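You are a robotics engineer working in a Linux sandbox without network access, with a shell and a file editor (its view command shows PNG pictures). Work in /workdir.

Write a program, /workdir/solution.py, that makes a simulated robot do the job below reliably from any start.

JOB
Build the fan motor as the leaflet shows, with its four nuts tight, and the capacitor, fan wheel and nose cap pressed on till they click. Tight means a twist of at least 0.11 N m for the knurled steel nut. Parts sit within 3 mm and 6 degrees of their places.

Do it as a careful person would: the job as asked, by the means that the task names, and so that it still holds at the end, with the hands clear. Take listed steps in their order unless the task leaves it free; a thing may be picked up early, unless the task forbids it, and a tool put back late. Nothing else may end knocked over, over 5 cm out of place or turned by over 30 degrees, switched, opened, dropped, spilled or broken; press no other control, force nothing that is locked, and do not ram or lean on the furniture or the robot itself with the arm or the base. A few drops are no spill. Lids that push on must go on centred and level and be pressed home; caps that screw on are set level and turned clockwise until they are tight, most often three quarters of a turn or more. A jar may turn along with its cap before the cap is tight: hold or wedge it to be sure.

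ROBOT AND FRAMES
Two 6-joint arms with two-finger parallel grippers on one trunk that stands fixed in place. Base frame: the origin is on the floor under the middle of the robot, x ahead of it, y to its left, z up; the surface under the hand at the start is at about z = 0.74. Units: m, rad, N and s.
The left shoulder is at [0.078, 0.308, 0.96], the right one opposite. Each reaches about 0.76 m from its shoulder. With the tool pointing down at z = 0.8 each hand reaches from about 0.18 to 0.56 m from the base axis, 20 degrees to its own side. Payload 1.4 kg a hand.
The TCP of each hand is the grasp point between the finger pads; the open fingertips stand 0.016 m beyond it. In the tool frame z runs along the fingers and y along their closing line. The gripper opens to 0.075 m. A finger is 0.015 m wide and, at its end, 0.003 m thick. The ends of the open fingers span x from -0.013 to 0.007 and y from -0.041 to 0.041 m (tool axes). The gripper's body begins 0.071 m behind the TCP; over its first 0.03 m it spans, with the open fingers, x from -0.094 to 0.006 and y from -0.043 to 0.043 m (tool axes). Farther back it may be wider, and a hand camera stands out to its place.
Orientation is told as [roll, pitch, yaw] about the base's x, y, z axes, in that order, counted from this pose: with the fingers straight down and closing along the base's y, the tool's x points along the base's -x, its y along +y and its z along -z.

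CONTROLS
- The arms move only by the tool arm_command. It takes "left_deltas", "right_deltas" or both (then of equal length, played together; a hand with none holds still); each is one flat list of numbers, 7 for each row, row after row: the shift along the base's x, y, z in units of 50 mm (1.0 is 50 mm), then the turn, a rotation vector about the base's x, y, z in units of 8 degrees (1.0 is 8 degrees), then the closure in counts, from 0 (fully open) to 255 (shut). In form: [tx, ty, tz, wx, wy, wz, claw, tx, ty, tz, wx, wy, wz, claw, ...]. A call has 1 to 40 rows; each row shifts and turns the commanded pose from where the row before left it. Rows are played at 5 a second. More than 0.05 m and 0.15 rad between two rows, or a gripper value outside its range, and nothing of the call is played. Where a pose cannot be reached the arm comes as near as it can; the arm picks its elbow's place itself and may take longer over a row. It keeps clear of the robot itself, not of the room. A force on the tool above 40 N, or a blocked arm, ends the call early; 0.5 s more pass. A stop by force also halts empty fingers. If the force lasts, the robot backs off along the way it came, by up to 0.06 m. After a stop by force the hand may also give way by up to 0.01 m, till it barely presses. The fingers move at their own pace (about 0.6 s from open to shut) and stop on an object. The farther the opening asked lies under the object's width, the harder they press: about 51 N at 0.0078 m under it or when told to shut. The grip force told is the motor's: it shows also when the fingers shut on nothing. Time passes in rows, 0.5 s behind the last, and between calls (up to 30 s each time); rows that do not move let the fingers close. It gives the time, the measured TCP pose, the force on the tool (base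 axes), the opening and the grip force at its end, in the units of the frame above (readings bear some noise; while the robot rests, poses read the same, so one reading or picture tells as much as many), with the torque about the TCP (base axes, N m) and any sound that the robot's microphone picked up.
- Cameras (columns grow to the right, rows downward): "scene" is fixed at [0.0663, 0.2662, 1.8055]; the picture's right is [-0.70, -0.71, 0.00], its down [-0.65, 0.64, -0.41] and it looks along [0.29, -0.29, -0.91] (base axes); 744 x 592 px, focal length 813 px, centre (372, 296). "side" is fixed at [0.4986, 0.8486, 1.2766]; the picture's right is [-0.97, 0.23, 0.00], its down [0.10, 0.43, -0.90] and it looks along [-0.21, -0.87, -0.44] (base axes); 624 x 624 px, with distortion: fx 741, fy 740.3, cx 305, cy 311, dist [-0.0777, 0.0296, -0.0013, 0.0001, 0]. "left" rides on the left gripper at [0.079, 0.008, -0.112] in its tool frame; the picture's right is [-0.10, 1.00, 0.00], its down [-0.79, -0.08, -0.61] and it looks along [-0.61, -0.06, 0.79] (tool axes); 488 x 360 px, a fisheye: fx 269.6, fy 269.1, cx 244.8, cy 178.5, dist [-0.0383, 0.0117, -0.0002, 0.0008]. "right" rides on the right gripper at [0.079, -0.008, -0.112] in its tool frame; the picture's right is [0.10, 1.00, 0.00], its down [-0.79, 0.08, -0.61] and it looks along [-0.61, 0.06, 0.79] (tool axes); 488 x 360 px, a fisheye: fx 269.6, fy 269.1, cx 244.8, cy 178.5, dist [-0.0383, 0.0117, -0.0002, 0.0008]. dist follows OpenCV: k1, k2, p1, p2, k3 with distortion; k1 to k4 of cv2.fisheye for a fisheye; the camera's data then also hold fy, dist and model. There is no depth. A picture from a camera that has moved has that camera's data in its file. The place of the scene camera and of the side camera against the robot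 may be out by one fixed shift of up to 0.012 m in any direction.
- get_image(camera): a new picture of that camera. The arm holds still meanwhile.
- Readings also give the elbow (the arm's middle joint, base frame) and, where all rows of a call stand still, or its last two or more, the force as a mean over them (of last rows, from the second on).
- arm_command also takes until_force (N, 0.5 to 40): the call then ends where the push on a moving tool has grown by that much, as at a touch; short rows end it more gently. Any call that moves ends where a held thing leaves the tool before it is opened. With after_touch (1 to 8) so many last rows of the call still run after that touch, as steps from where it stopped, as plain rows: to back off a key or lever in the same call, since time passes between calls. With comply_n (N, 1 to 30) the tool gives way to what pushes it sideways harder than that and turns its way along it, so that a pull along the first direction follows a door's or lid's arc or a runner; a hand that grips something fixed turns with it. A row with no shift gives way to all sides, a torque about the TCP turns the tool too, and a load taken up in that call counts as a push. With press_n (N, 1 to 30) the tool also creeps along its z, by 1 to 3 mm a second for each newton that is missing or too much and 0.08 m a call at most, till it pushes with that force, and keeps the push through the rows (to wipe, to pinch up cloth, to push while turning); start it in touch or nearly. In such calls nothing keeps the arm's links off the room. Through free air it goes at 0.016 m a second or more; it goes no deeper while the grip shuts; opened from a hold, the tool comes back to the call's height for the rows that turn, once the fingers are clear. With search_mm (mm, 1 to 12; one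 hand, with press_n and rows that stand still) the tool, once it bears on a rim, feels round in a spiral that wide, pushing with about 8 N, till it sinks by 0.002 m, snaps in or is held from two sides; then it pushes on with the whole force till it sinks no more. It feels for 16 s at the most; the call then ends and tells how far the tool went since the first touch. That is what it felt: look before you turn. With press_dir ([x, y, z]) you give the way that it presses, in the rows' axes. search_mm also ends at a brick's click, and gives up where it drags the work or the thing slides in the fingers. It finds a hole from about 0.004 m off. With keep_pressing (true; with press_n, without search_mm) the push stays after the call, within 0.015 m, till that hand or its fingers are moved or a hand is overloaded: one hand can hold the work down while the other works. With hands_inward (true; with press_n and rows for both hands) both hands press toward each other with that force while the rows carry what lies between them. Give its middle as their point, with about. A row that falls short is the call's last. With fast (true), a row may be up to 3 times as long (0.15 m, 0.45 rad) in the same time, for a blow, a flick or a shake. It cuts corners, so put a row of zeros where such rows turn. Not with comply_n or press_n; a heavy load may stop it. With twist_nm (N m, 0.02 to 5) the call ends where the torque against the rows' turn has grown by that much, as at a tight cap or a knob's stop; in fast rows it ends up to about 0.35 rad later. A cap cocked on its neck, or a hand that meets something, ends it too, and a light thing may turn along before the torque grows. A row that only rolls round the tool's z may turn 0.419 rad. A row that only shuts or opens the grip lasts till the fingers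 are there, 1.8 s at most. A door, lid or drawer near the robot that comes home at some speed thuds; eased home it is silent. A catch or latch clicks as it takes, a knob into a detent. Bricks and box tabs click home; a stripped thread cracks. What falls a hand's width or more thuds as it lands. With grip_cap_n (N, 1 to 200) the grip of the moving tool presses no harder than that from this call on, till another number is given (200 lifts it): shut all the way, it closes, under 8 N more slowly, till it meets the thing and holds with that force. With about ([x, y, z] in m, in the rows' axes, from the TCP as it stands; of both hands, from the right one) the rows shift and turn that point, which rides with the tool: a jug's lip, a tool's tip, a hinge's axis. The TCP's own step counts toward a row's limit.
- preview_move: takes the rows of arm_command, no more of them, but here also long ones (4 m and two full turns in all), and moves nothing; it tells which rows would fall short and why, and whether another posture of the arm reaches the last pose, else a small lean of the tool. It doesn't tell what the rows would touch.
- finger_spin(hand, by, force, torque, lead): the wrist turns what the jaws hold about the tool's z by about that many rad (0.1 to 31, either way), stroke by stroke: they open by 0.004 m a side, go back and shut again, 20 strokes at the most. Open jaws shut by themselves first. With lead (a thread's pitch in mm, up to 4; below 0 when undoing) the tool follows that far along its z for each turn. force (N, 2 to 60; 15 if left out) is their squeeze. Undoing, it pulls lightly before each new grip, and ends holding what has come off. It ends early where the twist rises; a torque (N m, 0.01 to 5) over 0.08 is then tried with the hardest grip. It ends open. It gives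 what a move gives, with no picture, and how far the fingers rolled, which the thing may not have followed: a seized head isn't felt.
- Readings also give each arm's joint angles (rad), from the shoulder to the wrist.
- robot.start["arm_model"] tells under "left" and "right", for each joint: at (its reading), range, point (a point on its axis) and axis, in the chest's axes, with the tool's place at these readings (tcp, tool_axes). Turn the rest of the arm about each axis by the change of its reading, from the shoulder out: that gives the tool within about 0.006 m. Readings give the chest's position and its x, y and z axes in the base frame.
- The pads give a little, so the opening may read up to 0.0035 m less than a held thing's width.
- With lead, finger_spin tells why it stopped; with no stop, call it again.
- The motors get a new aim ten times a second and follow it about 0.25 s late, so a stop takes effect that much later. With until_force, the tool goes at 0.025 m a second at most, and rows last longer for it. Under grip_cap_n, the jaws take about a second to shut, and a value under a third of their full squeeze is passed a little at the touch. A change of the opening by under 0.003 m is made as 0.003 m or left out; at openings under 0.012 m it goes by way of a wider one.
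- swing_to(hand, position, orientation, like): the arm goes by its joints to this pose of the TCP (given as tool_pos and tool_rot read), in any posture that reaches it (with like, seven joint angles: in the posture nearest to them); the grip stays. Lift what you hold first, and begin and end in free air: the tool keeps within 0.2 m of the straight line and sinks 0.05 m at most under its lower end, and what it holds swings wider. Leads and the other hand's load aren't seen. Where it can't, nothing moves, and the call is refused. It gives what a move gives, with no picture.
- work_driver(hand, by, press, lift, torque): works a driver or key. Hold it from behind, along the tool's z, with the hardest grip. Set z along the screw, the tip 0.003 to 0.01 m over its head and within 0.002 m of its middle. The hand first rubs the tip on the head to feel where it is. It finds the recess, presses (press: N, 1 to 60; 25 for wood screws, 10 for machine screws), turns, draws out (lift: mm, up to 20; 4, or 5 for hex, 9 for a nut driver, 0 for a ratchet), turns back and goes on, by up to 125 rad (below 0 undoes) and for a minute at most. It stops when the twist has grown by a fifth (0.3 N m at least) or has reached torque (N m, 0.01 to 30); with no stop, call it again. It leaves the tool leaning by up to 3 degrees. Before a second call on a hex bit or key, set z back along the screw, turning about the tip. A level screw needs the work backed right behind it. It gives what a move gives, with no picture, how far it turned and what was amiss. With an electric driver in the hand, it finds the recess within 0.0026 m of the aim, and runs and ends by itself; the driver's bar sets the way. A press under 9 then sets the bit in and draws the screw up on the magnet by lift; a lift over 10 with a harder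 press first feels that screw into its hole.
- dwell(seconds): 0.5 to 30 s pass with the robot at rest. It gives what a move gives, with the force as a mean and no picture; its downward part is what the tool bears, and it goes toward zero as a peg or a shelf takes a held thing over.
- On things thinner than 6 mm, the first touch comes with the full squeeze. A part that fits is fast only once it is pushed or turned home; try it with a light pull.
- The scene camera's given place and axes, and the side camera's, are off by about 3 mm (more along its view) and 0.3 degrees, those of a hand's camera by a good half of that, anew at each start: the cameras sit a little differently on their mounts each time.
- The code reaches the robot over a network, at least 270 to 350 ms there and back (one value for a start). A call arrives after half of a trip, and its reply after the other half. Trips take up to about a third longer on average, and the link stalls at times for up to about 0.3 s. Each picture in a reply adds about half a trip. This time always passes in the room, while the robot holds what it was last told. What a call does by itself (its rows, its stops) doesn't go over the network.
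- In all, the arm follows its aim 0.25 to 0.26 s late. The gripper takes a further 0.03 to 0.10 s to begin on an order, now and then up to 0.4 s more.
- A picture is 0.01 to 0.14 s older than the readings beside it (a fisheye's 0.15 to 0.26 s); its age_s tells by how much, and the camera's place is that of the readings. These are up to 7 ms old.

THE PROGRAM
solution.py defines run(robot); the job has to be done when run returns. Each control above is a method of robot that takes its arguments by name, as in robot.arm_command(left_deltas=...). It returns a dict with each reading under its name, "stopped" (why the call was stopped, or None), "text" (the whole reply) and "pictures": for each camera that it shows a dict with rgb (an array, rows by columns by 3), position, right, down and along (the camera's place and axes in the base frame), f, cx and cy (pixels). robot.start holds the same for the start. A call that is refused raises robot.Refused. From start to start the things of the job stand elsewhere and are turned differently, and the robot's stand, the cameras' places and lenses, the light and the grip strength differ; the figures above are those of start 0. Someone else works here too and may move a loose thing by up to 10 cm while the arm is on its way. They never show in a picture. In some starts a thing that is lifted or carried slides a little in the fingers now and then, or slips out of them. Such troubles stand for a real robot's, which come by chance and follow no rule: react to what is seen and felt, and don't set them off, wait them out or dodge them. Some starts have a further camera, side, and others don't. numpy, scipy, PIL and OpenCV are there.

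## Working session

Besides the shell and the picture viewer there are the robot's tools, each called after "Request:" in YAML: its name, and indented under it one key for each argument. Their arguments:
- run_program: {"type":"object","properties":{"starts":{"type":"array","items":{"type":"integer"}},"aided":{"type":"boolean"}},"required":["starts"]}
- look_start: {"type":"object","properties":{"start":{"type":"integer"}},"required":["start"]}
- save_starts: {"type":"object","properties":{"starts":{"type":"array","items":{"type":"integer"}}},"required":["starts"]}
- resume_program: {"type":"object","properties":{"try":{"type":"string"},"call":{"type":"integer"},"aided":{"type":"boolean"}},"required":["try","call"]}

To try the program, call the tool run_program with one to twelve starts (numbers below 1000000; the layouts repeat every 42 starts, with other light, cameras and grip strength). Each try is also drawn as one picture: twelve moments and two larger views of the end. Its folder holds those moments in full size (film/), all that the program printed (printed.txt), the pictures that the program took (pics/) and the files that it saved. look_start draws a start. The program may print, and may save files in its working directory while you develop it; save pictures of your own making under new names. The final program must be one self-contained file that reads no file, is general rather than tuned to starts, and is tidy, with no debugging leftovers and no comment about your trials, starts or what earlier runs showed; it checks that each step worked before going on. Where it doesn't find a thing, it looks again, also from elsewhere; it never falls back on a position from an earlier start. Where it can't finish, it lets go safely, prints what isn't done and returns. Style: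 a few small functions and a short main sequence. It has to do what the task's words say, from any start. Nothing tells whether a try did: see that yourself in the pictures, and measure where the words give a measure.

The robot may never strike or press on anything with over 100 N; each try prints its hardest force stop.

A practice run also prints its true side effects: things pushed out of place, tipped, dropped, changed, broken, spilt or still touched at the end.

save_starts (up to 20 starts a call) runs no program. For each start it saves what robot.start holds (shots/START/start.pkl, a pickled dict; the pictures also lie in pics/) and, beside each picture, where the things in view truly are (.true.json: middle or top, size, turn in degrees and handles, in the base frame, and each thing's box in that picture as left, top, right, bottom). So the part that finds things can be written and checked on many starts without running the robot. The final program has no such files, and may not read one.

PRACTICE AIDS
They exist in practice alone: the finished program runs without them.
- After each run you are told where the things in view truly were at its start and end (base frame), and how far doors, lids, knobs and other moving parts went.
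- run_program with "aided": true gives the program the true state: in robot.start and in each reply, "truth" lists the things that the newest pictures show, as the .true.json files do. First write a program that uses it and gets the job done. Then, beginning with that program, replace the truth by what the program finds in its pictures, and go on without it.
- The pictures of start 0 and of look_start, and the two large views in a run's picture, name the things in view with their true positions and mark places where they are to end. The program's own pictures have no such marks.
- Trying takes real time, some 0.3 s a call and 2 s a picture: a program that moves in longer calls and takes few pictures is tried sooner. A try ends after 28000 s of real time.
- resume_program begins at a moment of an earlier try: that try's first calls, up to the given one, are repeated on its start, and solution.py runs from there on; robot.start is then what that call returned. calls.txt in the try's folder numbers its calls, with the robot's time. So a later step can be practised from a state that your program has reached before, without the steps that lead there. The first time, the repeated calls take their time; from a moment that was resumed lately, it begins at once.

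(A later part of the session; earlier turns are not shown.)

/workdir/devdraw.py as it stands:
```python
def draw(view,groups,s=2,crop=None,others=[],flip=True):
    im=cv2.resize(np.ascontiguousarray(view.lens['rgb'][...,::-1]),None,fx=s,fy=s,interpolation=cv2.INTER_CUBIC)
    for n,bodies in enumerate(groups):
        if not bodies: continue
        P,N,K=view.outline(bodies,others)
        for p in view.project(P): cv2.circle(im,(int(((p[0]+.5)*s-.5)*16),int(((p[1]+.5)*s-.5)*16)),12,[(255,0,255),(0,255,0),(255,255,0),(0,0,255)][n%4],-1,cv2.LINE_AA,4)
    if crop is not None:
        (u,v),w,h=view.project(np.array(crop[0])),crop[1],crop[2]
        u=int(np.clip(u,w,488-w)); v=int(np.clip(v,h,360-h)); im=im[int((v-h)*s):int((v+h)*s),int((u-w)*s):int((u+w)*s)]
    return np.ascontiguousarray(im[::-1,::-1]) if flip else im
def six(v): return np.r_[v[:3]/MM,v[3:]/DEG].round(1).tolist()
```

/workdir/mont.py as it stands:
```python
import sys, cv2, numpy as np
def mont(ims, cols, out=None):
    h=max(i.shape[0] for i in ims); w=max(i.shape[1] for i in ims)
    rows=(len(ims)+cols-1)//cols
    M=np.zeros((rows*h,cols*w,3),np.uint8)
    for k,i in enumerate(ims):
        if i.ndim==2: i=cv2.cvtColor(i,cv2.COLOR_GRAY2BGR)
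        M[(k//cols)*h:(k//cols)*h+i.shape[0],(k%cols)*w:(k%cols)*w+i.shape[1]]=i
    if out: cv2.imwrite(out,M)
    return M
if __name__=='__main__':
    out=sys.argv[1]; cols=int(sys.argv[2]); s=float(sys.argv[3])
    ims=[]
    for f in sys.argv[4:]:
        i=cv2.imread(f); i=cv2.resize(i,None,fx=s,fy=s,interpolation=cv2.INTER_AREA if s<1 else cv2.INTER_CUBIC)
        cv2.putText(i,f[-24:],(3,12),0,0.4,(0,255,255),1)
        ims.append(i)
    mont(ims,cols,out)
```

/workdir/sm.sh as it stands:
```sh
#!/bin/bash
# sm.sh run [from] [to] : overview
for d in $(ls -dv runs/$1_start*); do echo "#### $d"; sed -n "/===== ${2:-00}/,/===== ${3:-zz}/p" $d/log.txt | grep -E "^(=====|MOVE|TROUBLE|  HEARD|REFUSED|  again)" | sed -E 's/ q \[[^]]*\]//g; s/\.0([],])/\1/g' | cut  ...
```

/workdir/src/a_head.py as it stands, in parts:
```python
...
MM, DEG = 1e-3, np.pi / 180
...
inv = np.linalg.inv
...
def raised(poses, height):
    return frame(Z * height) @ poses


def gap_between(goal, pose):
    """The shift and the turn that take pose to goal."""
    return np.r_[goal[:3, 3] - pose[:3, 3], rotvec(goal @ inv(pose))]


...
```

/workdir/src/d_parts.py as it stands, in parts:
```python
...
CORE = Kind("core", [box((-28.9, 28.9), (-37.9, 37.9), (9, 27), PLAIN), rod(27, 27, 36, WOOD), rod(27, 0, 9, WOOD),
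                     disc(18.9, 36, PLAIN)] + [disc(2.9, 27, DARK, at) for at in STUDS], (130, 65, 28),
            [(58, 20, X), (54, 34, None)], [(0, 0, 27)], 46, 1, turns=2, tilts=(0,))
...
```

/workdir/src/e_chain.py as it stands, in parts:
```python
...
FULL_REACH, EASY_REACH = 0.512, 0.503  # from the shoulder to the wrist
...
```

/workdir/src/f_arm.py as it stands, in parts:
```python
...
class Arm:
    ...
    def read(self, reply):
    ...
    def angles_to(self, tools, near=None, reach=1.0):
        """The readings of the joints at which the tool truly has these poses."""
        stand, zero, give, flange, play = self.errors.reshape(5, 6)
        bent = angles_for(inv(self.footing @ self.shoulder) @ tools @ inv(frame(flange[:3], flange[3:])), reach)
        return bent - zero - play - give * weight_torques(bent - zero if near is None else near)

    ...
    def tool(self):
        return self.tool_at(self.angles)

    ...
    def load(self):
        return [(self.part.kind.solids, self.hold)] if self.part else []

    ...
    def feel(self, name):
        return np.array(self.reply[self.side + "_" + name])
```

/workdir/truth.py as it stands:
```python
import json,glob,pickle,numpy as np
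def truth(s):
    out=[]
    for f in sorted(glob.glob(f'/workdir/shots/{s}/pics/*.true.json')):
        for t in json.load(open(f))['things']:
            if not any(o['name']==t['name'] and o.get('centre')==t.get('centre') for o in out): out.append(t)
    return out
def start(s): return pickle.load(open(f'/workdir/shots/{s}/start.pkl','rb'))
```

```bash
cd /workdir && for s in 2 3 4; do echo "### $s"; sed -n '/===== 11/,$p' runs/032_start$s/log.txt | grep -v "look q\|motor q\|cross\|refit\|watch\|File\|\^\|    " | cut -c1-170 | head -64; done
```

```text
### 2
===== 11nut
MOVE seat 3.9 nut at [-96.0, -251.0, 8.0] tilt 0 yaw 0 right head 0 lean 15 q [-0.0, 0.4, 0.6, 0.2, 0.0, -0.1] -> right head -14 lean 14 q [0.4, 0.9, -0.5, 0.9, -0.1, 0.7
  gap 13.9 force 51.2
  hold off plan [-0.8, -0.1, -0.3, -0.1, 2.3, -0.1]
  hover [0. 0.] [-0.5, -0.3, 7.9, 0.2, 0.1, 0.2]
  nut down [-0.5, -0.0, 4.6, 0.2, -0.3, 0.2] [5.8 3.7 8.2]
  nut rubbed [-0.1, 0.0, 5.4, 0.0, 0.1, -0.1] [3.9 1.1 8.4]
  seated q 0.49 n 29 [0.1, 0.0, 2.1, 0.2, -0.2, 0.0]
  arc 7 right head 105 lean 25 q [0.4, 0.9, -0.6, 1.1, 0.5, -1.5] right head 15 lean 25 q [0.4, 0.7, -0.1, 0.5, -0.0, 0.2]
  seated q 0.45 n 56 [-0.1, 0.0, 1.9, 0.2, -0.2, -0.0]
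  stroke 0 lift 4.36 Mz 0.08 0.07 [-0.2, 0.3, 0.7] [-3.5 -2.8  1. ] gap 14.0 
  stroke 1 lift 4.36 Mz 0.13 0.11 [0.8, 0.8, -0.4] [-6.2 -4.1  0.7] gap 14.0 
  stroke 2 lift 4.36 Mz 0.06 0.04 [1.9, 0.8, 1.5] [5.4 2.  1.7] gap 14.0 
  seated q 0.54 n 59 [0.1, 0.1, 0.9, 0.5, 0.1, 0.0]
  stroke 3 lift 3.37 Mz 0.05 0.08 [-0.7, 0.6, -0.0] [-2.3 -3.3  0.7] gap 13.9 
  stroke 4 lift 3.37 Mz 0.06 0.08 [2.5, 1.6, 0.5] [ 1.2 -0.8  1.5] gap 13.9 
  stroke 5 lift 3.37 Mz 0.09 0.07 [1.9, 1.6, -0.4] [-3.3 -3.8  0.2] gap 13.9 
  seated q 0.51 n 60 [0.2, 0.0, 0.5, 0.4, 0.4, 0.0]
  stroke 6 lift 3.04 Mz 0.08 0.05 [0.1, 0.6, 0.0] [5.2 1.4 4. ] gap 13.9 
  stroke 7 lift 3.04 Mz 0.08 0.08 [3.0, 1.8, 1.1] [-0.4 -1.8  0.2] gap 13.9 
  stroke 8 lift 3.04 Mz 0.08 0.11 [2.8, 2.0, 0.8] [-3.4 -2.8 -0.1] gap 13.9 
  seated q 0.57 n 60 [0.1, 0.0, -0.0, 0.2, 0.6, 0.0]
  stroke 9 lift 2.48 Mz 0.04 0.09 [0.4, 0.4, -0.4] [-6.5 -4.3  0.4] gap 13.7 
  stroke 10 lift 2.48 Mz 0.08 0.07 [1.6, 0.9, -1.8] [-4.3 -3.7  0.2] gap 13.1 
  stroke 11 lift 2.48 Mz 0.06 0.06 [2.1, 1.1, -0.8] [-5.1 -2.9  0.1] gap 13.0 
  seated q 0.48 n 59 [0.1, 0.1, -0.4, -0.5, 0.1, 0.0]
  stroke 12 lift 2.12 Mz 0.08 0.08 [0.4, 0.2, 0.4] [-2.1 -2.3  1.9] gap 13.0 
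  stroke 13 lift 2.12 Mz 0.09 0.09 [1.8, 1.5, 0.0] [-4.6 -3.2 -0.2] gap 13.0 
  stroke 14 lift 2.12 Mz 0.08 0.05 [1.6, 1.1, -1.4] [ 3.5 -0.2 -0.4] gap 13.0 
  seated q 0.57 n 60 [0.1, 0.0, -1.4, 0.1, 0.5, 0.0]
  stroke 15 lift 1.14 Mz 0.07 0.08 [0.3, 0.2, 0.5] [-1.4 -1.2 -0.3] gap 13.0 
  stroke 16 lift 1.14 Mz 0.08 0.07 [2.0, 1.1, 0.1] [ 0.1 -2.1 -0.5] gap 13.0 
  stroke 17 lift 1.14 Mz 0.12 0.1 [1.9, 1.0, 0.5] [-2.5 -3.6  0.6] gap 13.0 
  seated q 0.47 n 59 [0.1, 0.0, -1.8, -0.0, -0.1, -0.0]
  stroke 18 lift 0.69 Mz 0.11 0.09 [0.4, 0.2, -1.1] [-4.4 -3.7 -0.8] gap 13.1 
  stroke 19 lift 0.69 Mz 0.09 0.07 [2.1, 1.0, -0.8] [5.4 1.8 1.9] gap 13.0 
  stroke 20 lift 0.69 Mz 0.08 0.08 [2.5, 0.9, 0.1] [6.8 2.9 1.4] gap 13.0 
  seated q 0.45 n 59 [0.1, 0.1, -2.2, -0.5, 0.2, 0.0]
  stroke 21 lift 0.31 Mz 0.04 0.06 [0.7, 0.7, -1.3] [-2.9 -2.2  0.8] gap 13.1 
  stroke 22 lift 0.31 Mz 0.07 0.11 [2.2, 1.0, -0.1] [-4.5 -1.4  0. ] gap 13.0 
  stroke 23 lift 0.31 Mz 0.07 0.21 [1.9, 1.2, -0.1] [-2.5 -3.4  0.2] gap 13.0 
  seated q 0.52 n 59 [0.2, 0.0, -2.8, 0.1, 0.4, 0.0]
  stroke 24 lift -0.30 Mz 0.24 0.33 [-0.1, 1.0, 0.1] [7.8 1.  2.4] gap 13.3 
CHECKPOINT 11nut call 652 t 1270.2 real 2230 cpu 196
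===== 12nut
MOVE seat 4.8 nut at [-9.0, -144.0, 8.0] tilt 0 yaw 0 right head 14 lean 25 q [0.2, 0.6, 0.4, 0.1, 0.0, -0.1] -> right head 29 lean 25 q [0.6, 0.6, -0.1, 0.5, 0.0, 0.1] 
  gap 13.3 force 51.2
  hold off plan [-0.3, -0.0, -0.4, 0.1, 1.2, 0.2]
  hover [0. 0.] [-0.6, -0.8, 8.0, -0.2, 0.0, -0.2]
  nut down [-0.5, -0.7, 3.9, -0.2, 0.0, -0.2] [0.7 0.7 9.7]
  nut rubbed [0.0, -0.3, 4.9, 0.1, 0.2, -0.3] [ 1.   0.2 10. ]
  seated q 0.51 n 55 [0.0, -0.1, 2.3, -0.3, -0.2, -0.0]
  arc 10 left head 29 lean 25 q [-0.7, 1.1, -0.8, 1.2, 0.3, -1.2] left head -105 lean 25 q [-0.6, 1.0, -0.8, 1.2, -0.5, 1.2]
  seated q 0.54 n 56 [0.0, 0.0, 2.4, -0.8, 0.1, 0.0]
  stroke 0 lift 4.90 Mz 0.06 0.05 [1.5, 0.4, -0.2] [-11.1   6.   -2.5] gap 13.1 
  stroke 1 lift 4.90 Mz 0.09 0.05 [0.6, -2.1, 1.5] [-10.2   4.4  -1.2] gap 13.0 
  stroke 2 lift 4.90 Mz 0.02 0.08 [0.8, -2.0, 2.5] [-9.5  4.6  0. ] gap 13.0 
  seated q 0.52 n 59 [-0.0, 0.1, 1.3, -0.6, 0.0, 0.0]
  stroke 3 lift 3.79 Mz 0.05 0.06 [1.2, -0.4, 0.5] [-9.4  4.7 -4. ] gap 13.1 
  stroke 4 lift 3.79 Mz 0.07 0.05 [0.9, -2.5, 3.0] [-10.1   3.5  -1.2] gap 13.0 
  stroke 5 lift 3.79 Mz 0.06 0.02 [0.8, -3.1, 2.5] [-10.2   4.9  -0.6] gap 13.0 
  seated q 0.50 n 60 [-0.0, 0.0, 0.5, -0.8, 0.4, -0.0]
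  stroke 6 lift 3.01 Mz 0.08 0.03 [1.1, -0.2, 0.9] [-8.3  3.3 -1.5] gap 13.0 
  stroke 7 lift 3.01 Mz 0.06 0.08 [1.0, -2.4, 1.8] [-1.1 -1.7  0.5] gap 13.0 
### 3
===== 11nut
MOVE seat 5.6 nut at [-182.0, 20.0, 8.0] tilt 0 yaw 0 right head 44 lean 30 q [0.8, 0.6, 0.4, -0.0, -0.0, 0.1] -> right head 74 lean 29 q [0.4, 1.1, -0.8, 0.9, 0.4, -0.8]
  gap 13.7 force 56.1
  hold off plan [-0.3, -0.0, -0.9, 0.1, 1.7, 0.2]
  hover [0. 0.] [0.1, 0.2, 7.3, -0.4, 0.1, -0.3]
  nut down [0.1, -0.5, 4.2, 0.0, -0.1, -0.3] [8.  2.3 8.1]
  nut rubbed [-0.2, 0.4, 4.5, 0.5, 0.2, -0.4] [4.9 2.  6.5]
  seated q 0.56 n 54 [0.1, -0.1, 1.8, 0.2, 0.0, -0.1]
  arc 6 right head 90 lean 40 q [0.4, 1.1, -0.8, 1.0, 0.6, -1.1] right head 15 lean 40 q [0.5, 0.8, -0.2, 0.3, -0.2, 0.2]
  seated q 0.44 n 59 [0.1, 0.0, 2.1, -0.2, 0.4, 0.0]
  stroke 0 lift 4.58 Mz 0.06 0.09 [-1.9, 0.1, -0.5] [-4.1 -4.2 -3.9] gap 13.9 
  stroke 1 lift 4.58 Mz 0.09 0.1 [1.8, 1.1, 2.7] [-7.2 -5.9 -0.9] gap 13.0 
  stroke 2 lift 4.58 Mz 0.04 0.06 [1.3, 0.8, 2.3] [-2.  -2.  -1.9] gap 13.7 
  seated q 0.42 n 56 [-0.1, 0.0, 1.5, -0.1, 0.6, -0.0]
  stroke 3 lift 4.03 Mz 0.02 0.09 [-0.9, -1.0, -0.1] [-5.  -3.9 -2.9] gap 13.8 
  stroke 4 lift 4.03 Mz 0.04 0.07 [1.0, 0.2, 2.4] [ 3.4  1.  -1.8] gap 13.0 
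  stroke 5 lift 4.03 Mz 0.1 0.07 [1.2, 0.2, 2.9] [-4.5 -2.7  0. ] gap 13.7 
  seated q 0.37 n 57 [0.2, 0.0, 1.4, -0.3, -0.2, -0.0]
  stroke 6 lift 3.86 Mz 0.06 0.08 [-1.3, -0.3, -1.2] [-8.  -5.9 -1.8] gap 13.9 
  stroke 7 lift 3.86 Mz 0.08 0.09 [1.6, 0.9, 2.8] [-4.5 -4.4 -0.7] gap 13.0 
  stroke 8 lift 3.86 Mz 0.09 0.08 [1.6, 1.0, 1.1] [-4.2 -3.9 -4. ] gap 13.8 
  seated q 0.40 n 59 [0.0, 0.0, 0.6, 0.3, 0.7, -0.0]
  stroke 9 lift 3.12 Mz 0.09 0.05 [-1.0, -0.3, -1.7] [-4.6 -4.2 -3. ] gap 13.8 
  stroke 10 lift 3.12 Mz 0.09 0.06 [1.3, 0.6, 2.4] [5.2 2.  2. ] gap 13.0 
  stroke 11 lift 3.12 Mz 0.05 0.1 [1.5, 0.6, 1.9] [-4.3 -4.5  0.2] gap 13.7 
  seated q 0.40 n 56 [0.2, -0.0, 0.2, 0.7, 0.6, -0.0]
  stroke 12 lift 2.73 Mz 0.07 0.06 [-1.1, -0.1, -0.6] [-1.7 -2.   1.1] gap 13.9 
  stroke 13 lift 2.73 Mz 0.06 0.03 [1.6, 0.9, 1.2] [-7.  -4.6 -1.2] gap 13.0 
  stroke 14 lift 2.73 Mz 0.08 0.07 [2.0, 1.0, 1.8] [-1.8 -1.9 -0.8] gap 13.7 
  seated q 0.43 n 56 [0.2, -0.0, 0.1, 0.3, -0.2, 0.0]
  stroke 15 lift 2.64 Mz 0.05 0.07 [-1.4, -0.0, -0.5] [-2.6 -2.3 -3.8] gap 13.8 
  stroke 16 lift 2.64 Mz 0.06 0.08 [2.1, 0.7, 3.6] [-4.7 -3.5 -1. ] gap 12.9 
  stroke 17 lift 2.64 Mz 0.04 0.08 [1.5, 0.9, 3.3] [-4.2 -3.4 -1.3] gap 13.7 
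  seated q 0.40 n 57 [0.1, -0.0, -0.6, -0.3, -0.1, -0.0]
  stroke 18 lift 1.93 Mz 0.0 0.11 [0.3, -0.4, 0.8] [ 4.9  3.2 -1.6] gap 13.7 
  stroke 19 lift 1.93 Mz 0.07 0.07 [1.6, 0.2, 2.5] [-1.5 -1.8 -1.7] gap 13.0 
  stroke 20 lift 1.93 Mz 0.01 0.03 [1.9, 0.4, 3.2] [ 0.5 -1.   0.1] gap 13.8 
  seated q 0.35 n 56 [0.2, 0.0, -1.5, 0.4, 0.6, -0.0]
  stroke 21 lift 1.00 Mz 0.08 0.07 [-0.8, -0.3, 0.8] [-5.4 -5.6 -2. ] gap 13.7 
  stroke 22 lift 1.00 Mz 0.05 0.03 [2.0, 0.1, 1.5] [-5.8 -3.5  0.1] gap 13.0 
  stroke 23 lift 1.00 Mz 0.11 0.1 [1.6, 0.5, 2.2] [-1.7 -2.5 -2.3] gap 13.8 
  seated q 0.39 n 58 [-0.0, -0.0, -1.6, -0.4, -0.5, -0.0]
  stroke 24 lift 0.86 Mz 0.07 0.11 [0.4, -0.0, 1.8] [-10.   -6.8   5.2] gap 13.7 
  stroke 25 lift 0.86 Mz 0.06 0.08 [0.7, 0.1, -0.4] [-4.6 -3.  -2.3] gap 13.0 
  stroke 26 lift 0.86 Mz 0.05 0.09 [0.9, 0.2, -0.8] [-8.2 -5.2 -0.1] gap 13.8 
  seated q 0.36 n 58 [0.2, 0.0, -2.0, -0.3, -0.4, -0.0]
  stroke 27 lift 0.54 Mz 0.06 0.11 [-2.1, -0.2, -1.3] [ 2.4  0.6 -3. ] gap 13.8 
  stroke 28 lift 0.54 Mz 0.08 0.25 [0.5, 0.8, 1.8] [-6.3 -6.  -1. ] gap 13.0 
  stroke 29 lift 0.54 Mz 0.16 0.3 [1.1, 1.3, 1.5] [-5.  -4.2 -0.8] gap 13.9 
  seated q 0.41 n 55 [-0.2, -0.0, -2.5, -0.4, -0.6, 0.0]
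  stroke 30 lift -0.00 Mz 0.09 0.38 [-0.4, 0.4, -1.2] [-5.4 -5.  -3.7] gap 13.8 
  stroke 31 lift -0.00 Mz 0.46 0.41 [0.2, 2.4, 2.4] [ 2.1 -0.2  3.4] gap 13.8 
CHECKPOINT 11nut call 678 t 1368.6 real 2391 cpu 163
===== 12nut
MOVE seat 4.0 nut at [-50.0, -221.0, 8.0] tilt 0 yaw 0 right head 15 lean 25 q [0.2, 0.6, 0.3, 0.2, 0.0, -0.1] -> right head 44 lean 25 q [0.6, 1.0, -0.7, 0.8, 0.1, -0.1]
  gap 13.9 force 55.5
  hold off plan [0.0, -0.1, 0.2, 0.1, 1.3, 0.2]
  hover [0. 0.] [0.4, -1.0, 7.7, 0.2, -0.1, -0.2]
  nut down [-0.3, -0.5, 6.1, 0.3, -0.3, -0.1] [5.7 2.7 8.8]
  nut rubbed [1.0, -0.3, 7.7, -0.1, -0.7, -0.1] [3.8 2.7 8.1]
  hover [0. 0.] [-0.2, -0.8, 6.5, -0.1, 0.1, -0.0]
  nut down [-1.3, 0.3, 4.7, 0.1, 0.1, 0.1] [5.  2.5 7.7]
  nut rubbed [-0.4, -0.9, 5.0, 0.1, 0.1, 0.0] [3.6 1.7 9.5]
  seated q 0.51 n 53 [0.1, -0.2, 1.8, 0.1, 0.0, -0.0]
### 4
===== 11nut
MOVE seat 4.3 nut at [-185.0, -258.0, 8.0] tilt 0 yaw 0 right head 0 lean 15 q [-0.1, 0.1, 1.1, 0.0, 0.0, -0.1] -> right head -14 lean 14 q [0.5, 0.8, -0.4, 0.9, -0.2, 0.
  gap 13.8 force 59.4
  hold off plan [0.5, 0.1, 2.1, -0.0, -1.1, -0.2]
TROUBLE the arm does not get there call 409
CHECKPOINT trouble409 call 409 t 874.3 real 1521 cpu 193
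REFUSED swing_to it found no way there; nothing moved
  again nut at [-187.0, -260.0, 8.0] tilt 0 yaw 0 q 0.57
MOVE seat 4.2 nut at [-187.0, -260.0, 8.0] tilt 0 yaw 0 right head -29 lean 15 q [-0.1, 0.1, 1.1, 0.1, -0.1, 0.4] -> right head -14 lean 14 q [0.5, 0.8, -0.4, 0.9, -0.2, 
  gap 13.2 force 58.7
  hold off plan [0.0, -0.1, -0.7, 0.0, 2.1, 0.2]
  hover [0. 0.] [-0.0, -0.2, 6.6, -0.1, -0.0, -0.2]
  nut down [0.1, -1.1, 3.2, -0.1, -0.1, -0.2] [-1.9 -1.   4.6]
  nut rubbed [0.6, -0.1, 4.3, -0.1, -0.1, -0.2] [6.8 3.7 7.1]
  seated q 0.47 n 27 [0.1, 0.0, 2.5, 0.1, -0.1, 0.0]
  arc 8 right head 120 lean 25 q [0.4, 1.0, -0.7, 1.3, 0.4, -1.7] right head 15 lean 25 q [0.5, 0.6, -0.1, 0.5, -0.1, 0.2]
  seated q 0.58 n 57 [0.1, 0.1, 1.9, -0.5, -0.5, -0.0]
  stroke 0 lift 4.37 Mz 0.02 0.06 [-0.5, 0.3, 0.8] [7.1 3.  0.9] gap 13.2 
  stroke 1 lift 4.37 Mz 0.02 0.06 [0.9, 0.9, 1.0] [0.8 0.  3.3] gap 13.8 
  stroke 2 lift 4.37 Mz 0.04 0.05 [0.8, 1.1, 0.7] [-3.1 -2.6 -3. ] gap 13.8 
  seated q 0.52 n 59 [0.2, 0.1, 1.1, -0.6, -0.6, 0.0]
  stroke 3 lift 3.58 Mz 0.06 0.07 [0.3, 0.1, -1.9] [-4.6 -2.1 -3.9] gap 13.2 
  stroke 4 lift 3.58 Mz 0.02 0.07 [0.8, 0.2, 0.7] [0.5 0.3 0.3] gap 13.2 
  stroke 5 lift 3.58 Mz 0.04 0.08 [0.3, -0.1, 1.0] [-5.1 -3.1 -1.7] gap 13.8 
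  seated q 0.61 n 59 [0.2, 0.1, 0.4, -0.5, -0.5, 0.0]
  stroke 6 lift 2.91 Mz 0.03 0.05 [0.2, 0.3, 1.1] [-3.9 -1.9  2. ] gap 13.5 
  stroke 7 lift 2.91 Mz 0.0 0.06 [0.7, -0.4, -1.1] [-1.  -0.9 -1.1] gap 13.2 
  stroke 8 lift 2.91 Mz 0.04 0.13 [0.5, 0.4, -0.2] [ 4.8  1.8 -0.8] gap 13.8 
  seated q 0.56 n 58 [0.1, 0.1, -0.3, -0.7, -0.6, 0.0]
  stroke 9 lift 2.17 Mz 0.02 0.07 [-0.3, 0.1, -0.3] [3.6 2.2 4.1] gap 13.8 
  stroke 10 lift 2.17 Mz 0.0 0.06 [1.2, 0.8, -1.0] [3.9 1.5 1.8] gap 13.0 
  stroke 11 lift 2.17 Mz 0.04 0.1 [0.9, 0.9, -0.2] [ 1.1 -0.2 -2. ] gap 13.8 
  seated q 0.59 n 59 [-0.0, -0.0, -1.0, -0.3, -0.7, -0.0]
  stroke 12 lift 1.49 Mz 0.03 0.04 [0.2, 0.7, 1.6] [-5.9 -3.3  0.2] gap 13.8 
  stroke 13 lift 1.49 Mz 0.06 0.1 [1.3, 1.2, 0.7] [6.3 1.7 3.6] gap 13.0 
  stroke 14 lift 1.49 Mz 0.06 0.12 [1.1, 1.2, -1.1] [ 5.9  0.4 -0.5] gap 13.8 
  seated q 0.52 n 59 [0.1, 0.1, -1.8, -0.4, -0.5, 0.0]
  stroke 15 lift 0.70 Mz 0.02 0.07 [1.0, 0.6, 0.3] [-3.9 -3.2  0. ] gap 13.8 
  stroke 16 lift 0.70 Mz 0.05 0.05 [0.7, 0.8, -0.2] [5.7 2.  2.4] gap 13.0 
  stroke 17 lift 0.70 Mz 0.05 0.07 [1.2, 0.9, -0.3] [ 1.2 -0.6 -0.1] gap 13.8 
  seated q 0.60 n 57 [0.2, 0.1, -2.3, -0.5, -0.5, 0.0]
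  stroke 18 lift 0.17 Mz 0.01 0.07 [1.1, 0.2, -1.1] [-0.7 -0.7 -1.8] gap 13.8 
  stroke 19 lift 0.17 Mz 0.05 0.09 [1.2, 0.8, -0.6] [7.9 2.8 1.2] gap 13.0 
  stroke 20 lift 0.17 Mz 0.06 0.42 [1.1, 1.2, 1.3] [ 2.2 -0.3 -0.6] gap 13.0 
  seated q 0.56 n 57 [-0.2, -0.2, -2.9, -0.5, -0.9, 0.0]
  stroke 21 lift -0.36 Mz 0.32 0.05 [-0.4, 1.3, -0.6] [8.1 2.8 2.6] gap 13.2 
CHECKPOINT 11nut call 584 t 1250.5 real 2268 cpu 220
===== 12nut
MOVE seat 4.5 nut at [-194.0, -127.0, 8.0] tilt 0 yaw 0 right head 59 lean 25 q [0.4, 0.1, 1.1, -0.1, 0.2, -0.6] -> right head 29 lean 24 q [0.6, 0.6, -0.0, 0.5, -0.1, 0.
  gap 13.8 force 59.0
  hold off plan [-0.4, -0.0, 0.3, 0.0, -1.1, 0.1]
  hover [0. 0.] [-0.2, 0.1, 8.8, 0.0, -0.1, 0.1]
  nut down [0.4, -0.2, 3.2, 0.0, -0.3, -0.1] [1.3 0.9 7.5]
  nut rubbed [1.2, -0.1, 4.0, 0.2, -0.2, -0.5] [3.9 2.2 9.2]
  seated q 0.49 n 51 [0.0, -0.1, 2.4, 0.0, -0.1, 0.0]
  arc 10 left head 29 lean 25 q [-0.8, 1.0, -0.8, 1.2, 0.4, -1.2] left head -105 lean 25 q [-0.6, 1.0, -0.7, 1.1, -0.4, 1.2]
  seated q 0.49 n 55 [0.1, 0.0, 2.4, -0.0, 0.3, -0.0]
  stroke 0 lift 4.86 Mz 0.1 0.09 [0.3, 0.9, 1.4] [-8.1  5.5  0.3] gap 13.8 
  stroke 1 lift 4.86 Mz 0.09 0.08 [0.9, 1.4, -0.4] [-8.   5.3  0.5] gap 13.8 
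  stroke 2 lift 4.86 Mz 0.07 0.07 [0.9, 1.2, 0.5] [-7.7  4.3  0.4] gap 13.8 
  seated q 0.46 n 57 [0.1, -0.2, 1.4, -0.3, 0.8, -0.1]
  stroke 3 lift 3.85 Mz 0.09 0.1 [-0.2, -0.3, 1.4] [-8.5  4.9 -0.4] gap 13.5 
  stroke 4 lift 3.85 Mz 0.06 0.05 [-0.1, 0.2, -0.8] [-6.7  5.1  1. ] gap 13.5 
  stroke 5 lift 3.85 Mz 0.09 0.01 [-0.1, -0.2, 1.3] [ 9.6 -5.3  3.6] gap 13.2 
```

```bash
cd /workdir && sed -n '175,183p' runs/032_start1/calls.txt | cut -c1-600; cat > t40.py <<'E'
exec(open('dev.py').read())
import glob
for s in (1,4,8,9,12):
  for f in sorted(glob.glob(f'runs/032_start{s}/ck_trouble*.pkl')):
    cell=load(R,f)
    for a in cell.arms:
        if a.part and a.part.kind is CORE:
            seat=cell.motor@CORE.seats[0]
            p=a.tool@a.hold
            print(s,f[-10:],a.side,'part',(p[:3,3]*1000).round(1),'lead',(a.lead/DEG).round(2),'q',a.angles.round(2),'aim-read',six(gap_between(a.aim,a.reading)),'F',a.feel('force'))
            goal=raised(p,0); goal[:3,3]=seat[:3,3]+Z*.049
            g=goal@inv(a.hold)
            print('   need',a.angles_to(g).round(2),'clamped',a.angles_to(g,reach=FULL_REACH).round(2))
E
python3 t40.py
```

```text
175 404.8 s arm_command
176 406.1 s arm_command
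177 406.4 s get_image
178 412.9 s arm_command
179 413.2 s get_image
180 415.6 s arm_command
181 417.6 s arm_command
1 ble181.pkl left part [ 0.3  0.7 70.5] lead [-0.06 -0.26 -0.6  -0.51 -0.06 -0.03] q [-0.86  0.99 -0.72  1.03 -0.24  0.72] aim-read [2.7, -4.5, 6.3, -1.1, -0.8, -0.1] F [ 5.4 -6.6 -3.5]
   need [-0.87  1.   -0.76  1.05 -0.24  0.72] clamped [-0.87  1.   -0.76  1.05 -0.24  0.72]
8 ble207.pkl left part [ 2.4 -4.7 74. ] lead [-0.16 -0.73  1.8  -1.89  1.25  0.3 ] q [-0.68  1.08 -0.84  0.79 -0.52  0.77] aim-read [2.9, 0.2, -1.0, 0.4, -1.6, 0.3] F [ 5.  -2.6  3.5]
   need [-0.68  1.04 -0.78  0.77 -0.52  0.77] clamped [-0.68  1.04 -0.78  0.77 -0.52  0.77]
8 ble238.pkl left part [ 1.7 -5.8 74.2] lead [-0.02  0.27  0.12 -1.1   0.73  0.37] q [-0.68  1.07 -0.82  0.78 -0.52  0.76] aim-read [4.2, -0.7, -1.9, 0.1, -1.2, 0.1] F [-4.1  3.7  2.7]
   need [-0.68  1.04 -0.77  0.76 -0.52  0.76] clamped [-0.68  1.04 -0.77  0.76 -0.52  0.76]
9 ble169.pkl left part [ 1.1  0.3 66.8] lead [-0.   -0.28  0.24 -1.57  0.08  0.5 ] q [-0.54  1.14 -0.91  0.85 -0.6   0.83] aim-read [5.4, -2.7, 4.8, -0.9, -1.8, -0.3] F [ 2.2 -1.6 -3. ]
   need [-0.54  1.13 -0.94  0.88 -0.6   0.83] clamped [-0.54  1.13 -0.94  0.88 -0.6   0.83]
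9 ble204.pkl left part [-1.4  5.3 74.9] lead [ 0.03 -0.4   0.04 -1.34 -0.57  0.07] q [-0.55  0.91 -0.55  0.55 -0.48  0.53] aim-read [3.6, -4.0, 7.0, -1.3, -1.3, -0.4] F [ 5.9 -2.5 -1.9]
   need [-0.56  0.93 -0.58  0.57 -0.48  0.52] clamped [-0.56  0.93 -0.58  0.57 -0.48  0.52]
12 ble169.pkl right part [ 0.1 -0.5 71.5] lead [-0.13 -0.56  0.   -0.85  1.11  0.08] q [ 0.38  1.   -0.73  1.05  0.5  -1.18] aim-read [3.3, 3.5, 7.0, 1.5, -0.9, 0.1] F [11.1  3.7 -4.5]
   need [ 0.38  1.   -0.75  1.08  0.5  -1.18] clamped [ 0.38  1.   -0.75  1.08  0.5  -1.18]
12 ble203.pkl right part [ 0.6 -1.3 71.9] lead [ 0.   -0.37 -0.56 -0.74  0.88  0.33] q [ 0.41  1.07 -0.87  1.17  0.4  -1.17] aim-read [4.1, 4.9, 7.5, 1.5, -1.1, -0.1] F [-5.3 -1.4 -6.4]
   need [ 0.41  1.07 -0.9   1.19  0.4  -1.17] clamped [ 0.41  1.07 -0.9   1.19  0.4  -1.17]
```

```bash
cd /workdir && grep -n -B22 -A14 "TROUBLE the arm does not get there call 409" runs/032_start4/log.txt | cut -c1-200; tail -32 runs/032_start2/log.txt | grep -v "File\|\^\|    " | cut -c1-200; cat runs/032_start2/printed.txt | tail; ./sm.sh 032 | grep -c . ; ./sm.sh 032 | grep "####\|TROUBLE"; grep -h CHECKPOINT runs/032_start0/log.txt
```

```text
457-  watch firm 0.47 n 245 [-0.1, 0.1, -0.1, 0.1, -0.0, 0.1] slid 0.48 [-0.7, -0.1, 0.5, -0.1, 0.4, -0.0]
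458-   look q 0.45 n 1249 [0.0, -0.3, 0.1, 0.1, -0.0, 0.0]
459-   motor q 0.39 n 791 [-0.0, -0.2, -0.0, 0.0, 0.0, 0.1] [-0.2, 0.2, -0.0, 0.0, -0.0, 0.1]
460-  seated q 0.40 n 261 [0.1, -0.5, 0.8, 0.2, -2.3, 0.3]
461-CHECKPOINT 10plate call 392 t 823.0 real 1447 cpu 172
462-===== 11nut
463-MOVE seat 4.3 nut at [-185.0, -258.0, 8.0] tilt 0 yaw 0 right head 0 lean 15 q [-0.1, 0.1, 1.1, 0.0, 0.0, -0.1] -> right head -14 lean 14 q [0.5, 0.8, -0.4, 0.9, -0.2, 0.7] 
464-   cross ends [ 9.4 15.1] margin 1.9 top 0.187
465-   look q 0.44 n 739 [-0.7, -0.6, 0.4, 0.1, 0.0, -0.1]
466-  refit nut q 0.52 n 48 [-0.7, -0.8, 0.0, -0.0, -0.0, 0.0]
467-   look q 0.46 n 670 [0.5, -0.8, 0.6, 0.0, -0.1, -0.1]
468-  refit nut q 0.49 n 53 [0.3, 0.1, 0.0, -0.0, -0.0, 0.0]
469-  gap 13.8 force 59.4
470-   look q 0.45 n 683 [-0.3, -0.4, 0.1, 0.1, -0.0, -0.0]
471-  refit nut q 0.48 n 36 [0.2, 0.1, 0.4, -0.0, -1.1, 0.0]
472-  hold off plan [0.5, 0.1, 2.1, -0.0, -1.1, -0.2]
473-   look q 0.45 n 771 [-0.4, -0.2, 0.3, -0.0, 0.0, -0.0]
474-  watch firm 0.54 n 36 [0.0, 0.0, -0.0, -0.0, -0.0, -0.0] slid 0.67 [1.5, -0.1, -1.3, 0.0, 4.8, -0.2]
475-   cross ends [18.6  8.7] margin 1.9 top 0.116
476-   look q 0.46 n 1260 [0.9, -0.6, -0.7, -0.0, -0.0, -0.1]
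477-   motor q 0.38 n 814 [0.0, 0.0, -0.0, -0.0, -0.0, 0.1] [-0.3, -0.0, -0.0, 0.0, -0.0, 0.1]
478-  watch firm 0.51 n 36 [-0.0, -0.0, -0.1, -0.0, -0.0, -0.0] slid 0.51 [0.8, -0.2, -0.8, 1.2, 4.7, -0.1]
479:TROUBLE the arm does not get there call 409
480-CHECKPOINT trouble409 call 409 t 874.3 real 1521 cpu 193
481-   cross ends [13.9 16.2] margin 1.9 top 0.129
482-   look q 0.45 n 766 [-0.7, -0.7, 0.1, 0.0, 0.1, -0.2]
483-  watch firm 0.54 n 36 [0.0, 0.0, -0.0, -0.0, 0.0, -0.0] slid 0.61 [1.1, -0.0, -0.8, 0.0, 5.1, -0.4]
484-REFUSED swing_to it found no way there; nothing moved
485-   cross ends [16.3 20. ] margin 2.0 top 0.180
486-   look q 0.52 n 334 [-0.8, -0.7, 0.4, -0.3, 0.2, 0.2]
487-   cross ends [20. 20.] margin 2.0 top 0.180
488-   look q 0.49 n 739 [0.3, -0.0, 0.3, 0.1, 0.0, -0.2]
489-  again nut at [-187.0, -260.0, 8.0] tilt 0 yaw 0 q 0.57
490-MOVE seat 4.2 nut at [-187.0, -260.0, 8.0] tilt 0 yaw 0 right head -29 lean 15 q [-0.1, 0.1, 1.1, 0.1, -0.1, 0.4] -> right head -14 lean 14 q [0.5, 0.8, -0.4, 0.9, -0.2, 0.7] 
491-   cross ends [20.  17.5] margin 2.0 top 0.179
492-   look q 0.45 n 345 [-0.3, -0.7, -0.1, 0.0, 0.1, -0.1]
493-  refit nut q 0.58 n 48 [-0.0, -0.6, 0.0, 0.0, -0.0, -0.1]
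  stroke 9 lift 2.26 Mz 0.08 0.08 [0.8, -0.4, -1.1] [-13.2   6.5  -2.9] gap 13.1 
  stroke 10 lift 2.26 Mz 0.06 0.1 [0.9, -0.3, 1.8] [-9.3  5.4 -0.5] gap 13.0 
  stroke 11 lift 2.26 Mz 0.09 0.09 [1.3, -0.5, 1.2] [-10.7   5.   -0.6] gap 13.0 
   look q 0.46 n 1228 [-0.8, -1.0, -0.4, 0.0, -0.0, -0.2]
   motor q 0.46 n 938 [0.0, -0.0, -0.0, 0.0, -0.0, -0.0] [-0.1, -0.1, 0.0, 0.0, -0.0, -0.5]
  seated q 0.48 n 64 [0.0, 0.0, -1.1, -0.6, 0.9, 0.0]
  stroke 12 lift 1.37 Mz 0.07 0.05 [0.6, 0.4, -1.7] [-12.2   6.8  -3.7] gap 13.1 
  stroke 13 lift 1.37 Mz 0.06 0.07 [0.3, -2.2, 2.2] [-11.8   5.9  -1. ] gap 13.0 
  stroke 14 lift 1.37 Mz 0.09 0.03 [0.6, -2.3, 2.4] [-8.9  4.1 -1.1] gap 13.0 
FAILED Traceback (most recent call last):
RuntimeError: out of real time

CHECKPOINT fail call 773 t 1571.9 real 2700 cpu 221
trying again: the left arm stopped in row 1 (left hand): the held thing left the tool; the commanded pose is now the measured one
FAILED 12nut RuntimeError('out of real time')
199
#### runs/032_start0
#### runs/032_start1
TROUBLE the core is not where it was call 157
TROUBLE the arm does not get there call 181
#### runs/032_start2
TROUBLE the left arm stopped in row 1 (left hand): the held thing left the tool; the commanded pose is now the measured one call 184
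#### runs/032_start3
TROUBLE the sleeve is not where it was call 265
#### runs/032_start4
TROUBLE the arm does not get there call 409
#### runs/032_start8
TROUBLE the bronze bush is not where it was call 31
TROUBLE the arm does not get there call 207
TROUBLE the arm does not get there call 238
#### runs/032_start9
TROUBLE the arm does not get there call 169
TROUBLE the arm does not get there call 204
#### runs/032_start12
TROUBLE the arm does not get there call 169
TROUBLE the arm does not get there call 203
CHECKPOINT survey28 call 28 t 63.9 real 164 cpu 39
CHECKPOINT 00bush call 56 t 141.2 real 252 cpu 56
CHECKPOINT 01capacitor call 102 t 226.1 real 366 cpu 66
CHECKPOINT 02ring call 130 t 310.6 real 482 cpu 99
CHECKPOINT 03core call 164 t 370.3 real 576 cpu 105
CHECKPOINT 04rotor call 196 t 425.1 real 662 cpu 113
CHECKPOINT 05collar call 235 t 506.2 real 828 cpu 141
CHECKPOINT 06sleeve call 264 t 564.7 real 949 cpu 153
CHECKPOINT 07sleeve call 292 t 625.2 real 1051 cpu 171
CHECKPOINT 08sleeve call 321 t 694.5 real 1165 cpu 190
CHECKPOINT 09sleeve call 348 t 756.7 real 1262 cpu 206
CHECKPOINT 10plate call 384 t 822.4 real 1367 cpu 213
CHECKPOINT 11nut call 514 t 1130.9 real 1994 cpu 245
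CHECKPOINT 12nut call 637 t 1442.3 real 2483 cpu 276
CHECKPOINT fail call 700 t 1593.6 real 2701 cpu 299
```

```bash
cd /workdir && grep -n -B28 -A22 "TROUBLE the left arm stopped" runs/032_start2/log.txt | cut -c1-200; cat > t40.py <<'E'
exec(open('dev.py').read())
cell=load(R,'runs/032_start4/ck_trouble409.pkl')
a=cell.arms[1]; p=a.tool@a.hold
print('part',(p[:3,3]*1000).round(1),'lead',(a.lead/DEG).round(2),'q',a.angles.round(2),'aim-read',six(gap_between(a.aim,a.reading)),'F',a.feel('force'))
E
python3 t40.py; sed -n '400,412p' runs/032_start4/calls.txt
```

```text
197-  press 2 [0.4, -0.3, 5.4, -0.2, -0.2, 0.4] [-0.9  0.2 16.3] False
198-  press 4 [0.5, -0.5, 4.9, -0.2, -0.1, 0.3] [-7.9 -2.6 19.6] False
199-  press 6 [0.1, -0.3, 4.4, -0.3, -0.1, 0.4] [-3.2 -1.2 22.3] False
200-   look q 0.47 n 1285 [0.5, -0.0, 0.5, -0.0, 0.1, -0.2]
201-   motor q 0.55 n 813 [0.1, 0.0, 0.0, 0.0, 0.0, -0.0] [0.4, -0.1, 0.0, 0.0, 0.0, 0.3]
202-  watch firm 0.61 n 53 [0.0, -0.0, 0.0, -0.0, 0.0, 0.0] slid 0.62 [0.3, 0.0, -0.2, -0.0, 0.2, 0.1]
203-   look q 0.46 n 1277 [-0.5, 0.8, -0.5, -0.1, 0.1, 0.0]
204-   motor q 0.55 n 806 [0.0, 0.0, 0.0, 0.0, -0.0, -0.0] [0.4, -0.0, 0.0, 0.0, 0.0, 0.2]
205-  watch firm 0.56 n 53 [0.0, 0.0, 0.0, 0.0, 0.0, -0.0] slid 0.57 [0.1, 0.0, -0.0, -0.0, 0.5, -0.1]
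206-  hover [-1.8  0. ] [-0.5, 0.4, 9.3, -0.3, 0.1, 0.3]
207-  sink to 1.0 [0.8, -0.7, 4.4, -0.0, -0.4, -0.1] [ 1.7  1.2 10.1]
208-  rubbed      [0.5, -0.1, 3.2, 0.3, -0.2, -0.4] [3.6 1.4 7.5]
209-  press 2 [0.2, 0.0, 1.9, 0.3, -0.2, -0.4] [ 1.   1.1 11.4] False
210-  press 4 [0.1, 0.3, 0.5, 0.4, -0.3, -0.4] [-1.1 -0.6 10.8] False
211-  HEARD snap call 170
212-  press 6 [0.3, 0.3, -1.0, 0.4, -0.3, -0.4] [-1.9 -1.  13.3] True
213-   look q 0.47 n 1289 [0.2, -0.3, 0.6, -0.1, -0.1, -0.1]
214-   motor q 0.56 n 802 [-0.1, -0.0, 0.0, -0.0, 0.0, 0.1] [0.5, -0.0, 0.0, 0.0, 0.0, 0.2]
215-  seated q 0.81 n 36 [-0.0, 0.0, 0.2, -0.2, 0.0, -0.6]
216-CHECKPOINT 01capacitor call 174 t 336.8 real 600 cpu 65
217-===== 02ring
218-MOVE seat 13.7 felt ring at [-10.0, 140.0, 10.0] tilt 0 yaw 0 left head 0 lean 40 q [-0.5, 0.7, 0.4, -0.0, 0.3, -0.4] -> left head -44 lean 39 q [-0.7, 0.9, -0.1, 0.1, -0.1, 0.1] 
219-   cross ends [14.8 20. ] margin 2.0 top 0.247
220-   cross ends [20. 17.] margin 2.0 top 0.249
221-   look q 0.44 n 773 [3.2, -1.1, -0.3, -0.3, 0.0, -0.1]
222-  refit felt ring q 0.65 n 92 [1.1, -0.7, -0.1, 0.0, 0.0, -0.3]
223-   look q 0.45 n 761 [0.5, -0.6, -0.6, -0.1, -0.3, -0.1]
224-  refit felt ring q 0.63 n 95 [0.3, 0.2, -0.0, 0.0, 0.0, 0.0]
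225:TROUBLE the left arm stopped in row 1 (left hand): the held thing left the tool; the commanded pose is now the measured one call 184
226-CHECKPOINT trouble184 call 184 t 377.7 real 651 cpu 80
227-   cross ends [16. 20.] margin 2.0 top 0.180
228-   look q 0.55 n 854 [0.4, -1.0, -0.1, -0.1, -0.0, 0.0]
229-   cross ends [20. 20.] margin 2.0 top 0.181
230-   look q 0.54 n 717 [-0.3, 0.9, 0.2, -0.4, 0.0, 0.1]
231-  again felt ring at [-10.0, 140.0, 11.0] tilt 0 yaw 0 q 0.61
232-MOVE seat 13.6 felt ring at [-10.0, 140.0, 11.0] tilt 0 yaw 0 left head 0 lean 40 q [-0.5, 0.7, 0.4, -0.0, 0.3, -0.4] -> left head -44 lean 39 q [-0.7, 0.9, -0.1, 0.1, -0.1, 0.1] 
233-   cross ends [20. 17.] margin 2.0 top 0.180
234-   look q 0.46 n 785 [0.2, -1.6, -0.1, -0.0, 0.1, -0.3]
235-  refit felt ring q 0.66 n 94 [0.3, -0.1, -0.1, 0.0, 0.1, 0.6]
236-   look q 0.47 n 764 [0.6, 0.1, -0.5, -0.1, -0.2, -0.1]
237-  refit felt ring q 0.58 n 95 [-0.0, 0.2, -0.0, 0.0, -0.0, -0.1]
238-  gap 28.1 force 7.2
239-   look q 0.49 n 718 [0.2, -0.7, 0.1, -0.1, -0.3, -0.2]
240-  refit felt ring q 0.48 n 81 [0.4, -0.1, 1.3, 0.0, 0.1, 0.0]
241-  hold off plan [-1.3, -0.1, -0.1, -0.1, -0.2, -0.0]
242-   look q 0.48 n 803 [0.2, 0.7, -0.4, 0.0, 0.1, -0.0]
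243-  watch firm 0.42 n 81 [-0.0, 0.0, -0.1, -0.0, 0.4, -0.0] slid 0.48 [0.8, 0.0, -0.5, -0.1, 0.8, -0.2]
244-   cross ends [20.  14.3] margin 1.9 top 0.165
245-   look q 0.43 n 1077 [0.5, -1.2, -1.0, 0.0, 0.6, -0.3]
246-   motor q 0.50 n 743 [0.1, -0.2, 0.0, 0.0, -0.0, -0.2] [0.4, -0.0, 0.0, 0.0, 0.0, 0.3]
247-  watch firm 0.47 n 81 [0.0, -0.0, 0.1, 0.1, -0.0, 0.0] slid 0.46 [0.2, -0.2, -0.0, 0.1, 0.0, -0.2]
part [ 23.9 -27.6  81.2] lead [ 0.05  0.48  1.81 -1.55 -0.45  0.17] q [ 0.46  0.84 -0.47  0.92 -0.16  0.7 ] aim-read [-2.7, -2.2, -11.9, -0.7, 0.5, -0.2] F [5.8 3.6 9.4]
400 859.0 s arm_command
401 860.2 s arm_command
402 860.6 s get_image
403 862.1 s arm_command
404 863.4 s arm_command
405 863.7 s get_image
406 869.4 s arm_command
407 869.8 s get_image
408 872.2 s arm_command
409 874.3 s arm_command
410 875.4 s swing_to
411 876.4 s swing_to
412 878.6 s arm_command
```

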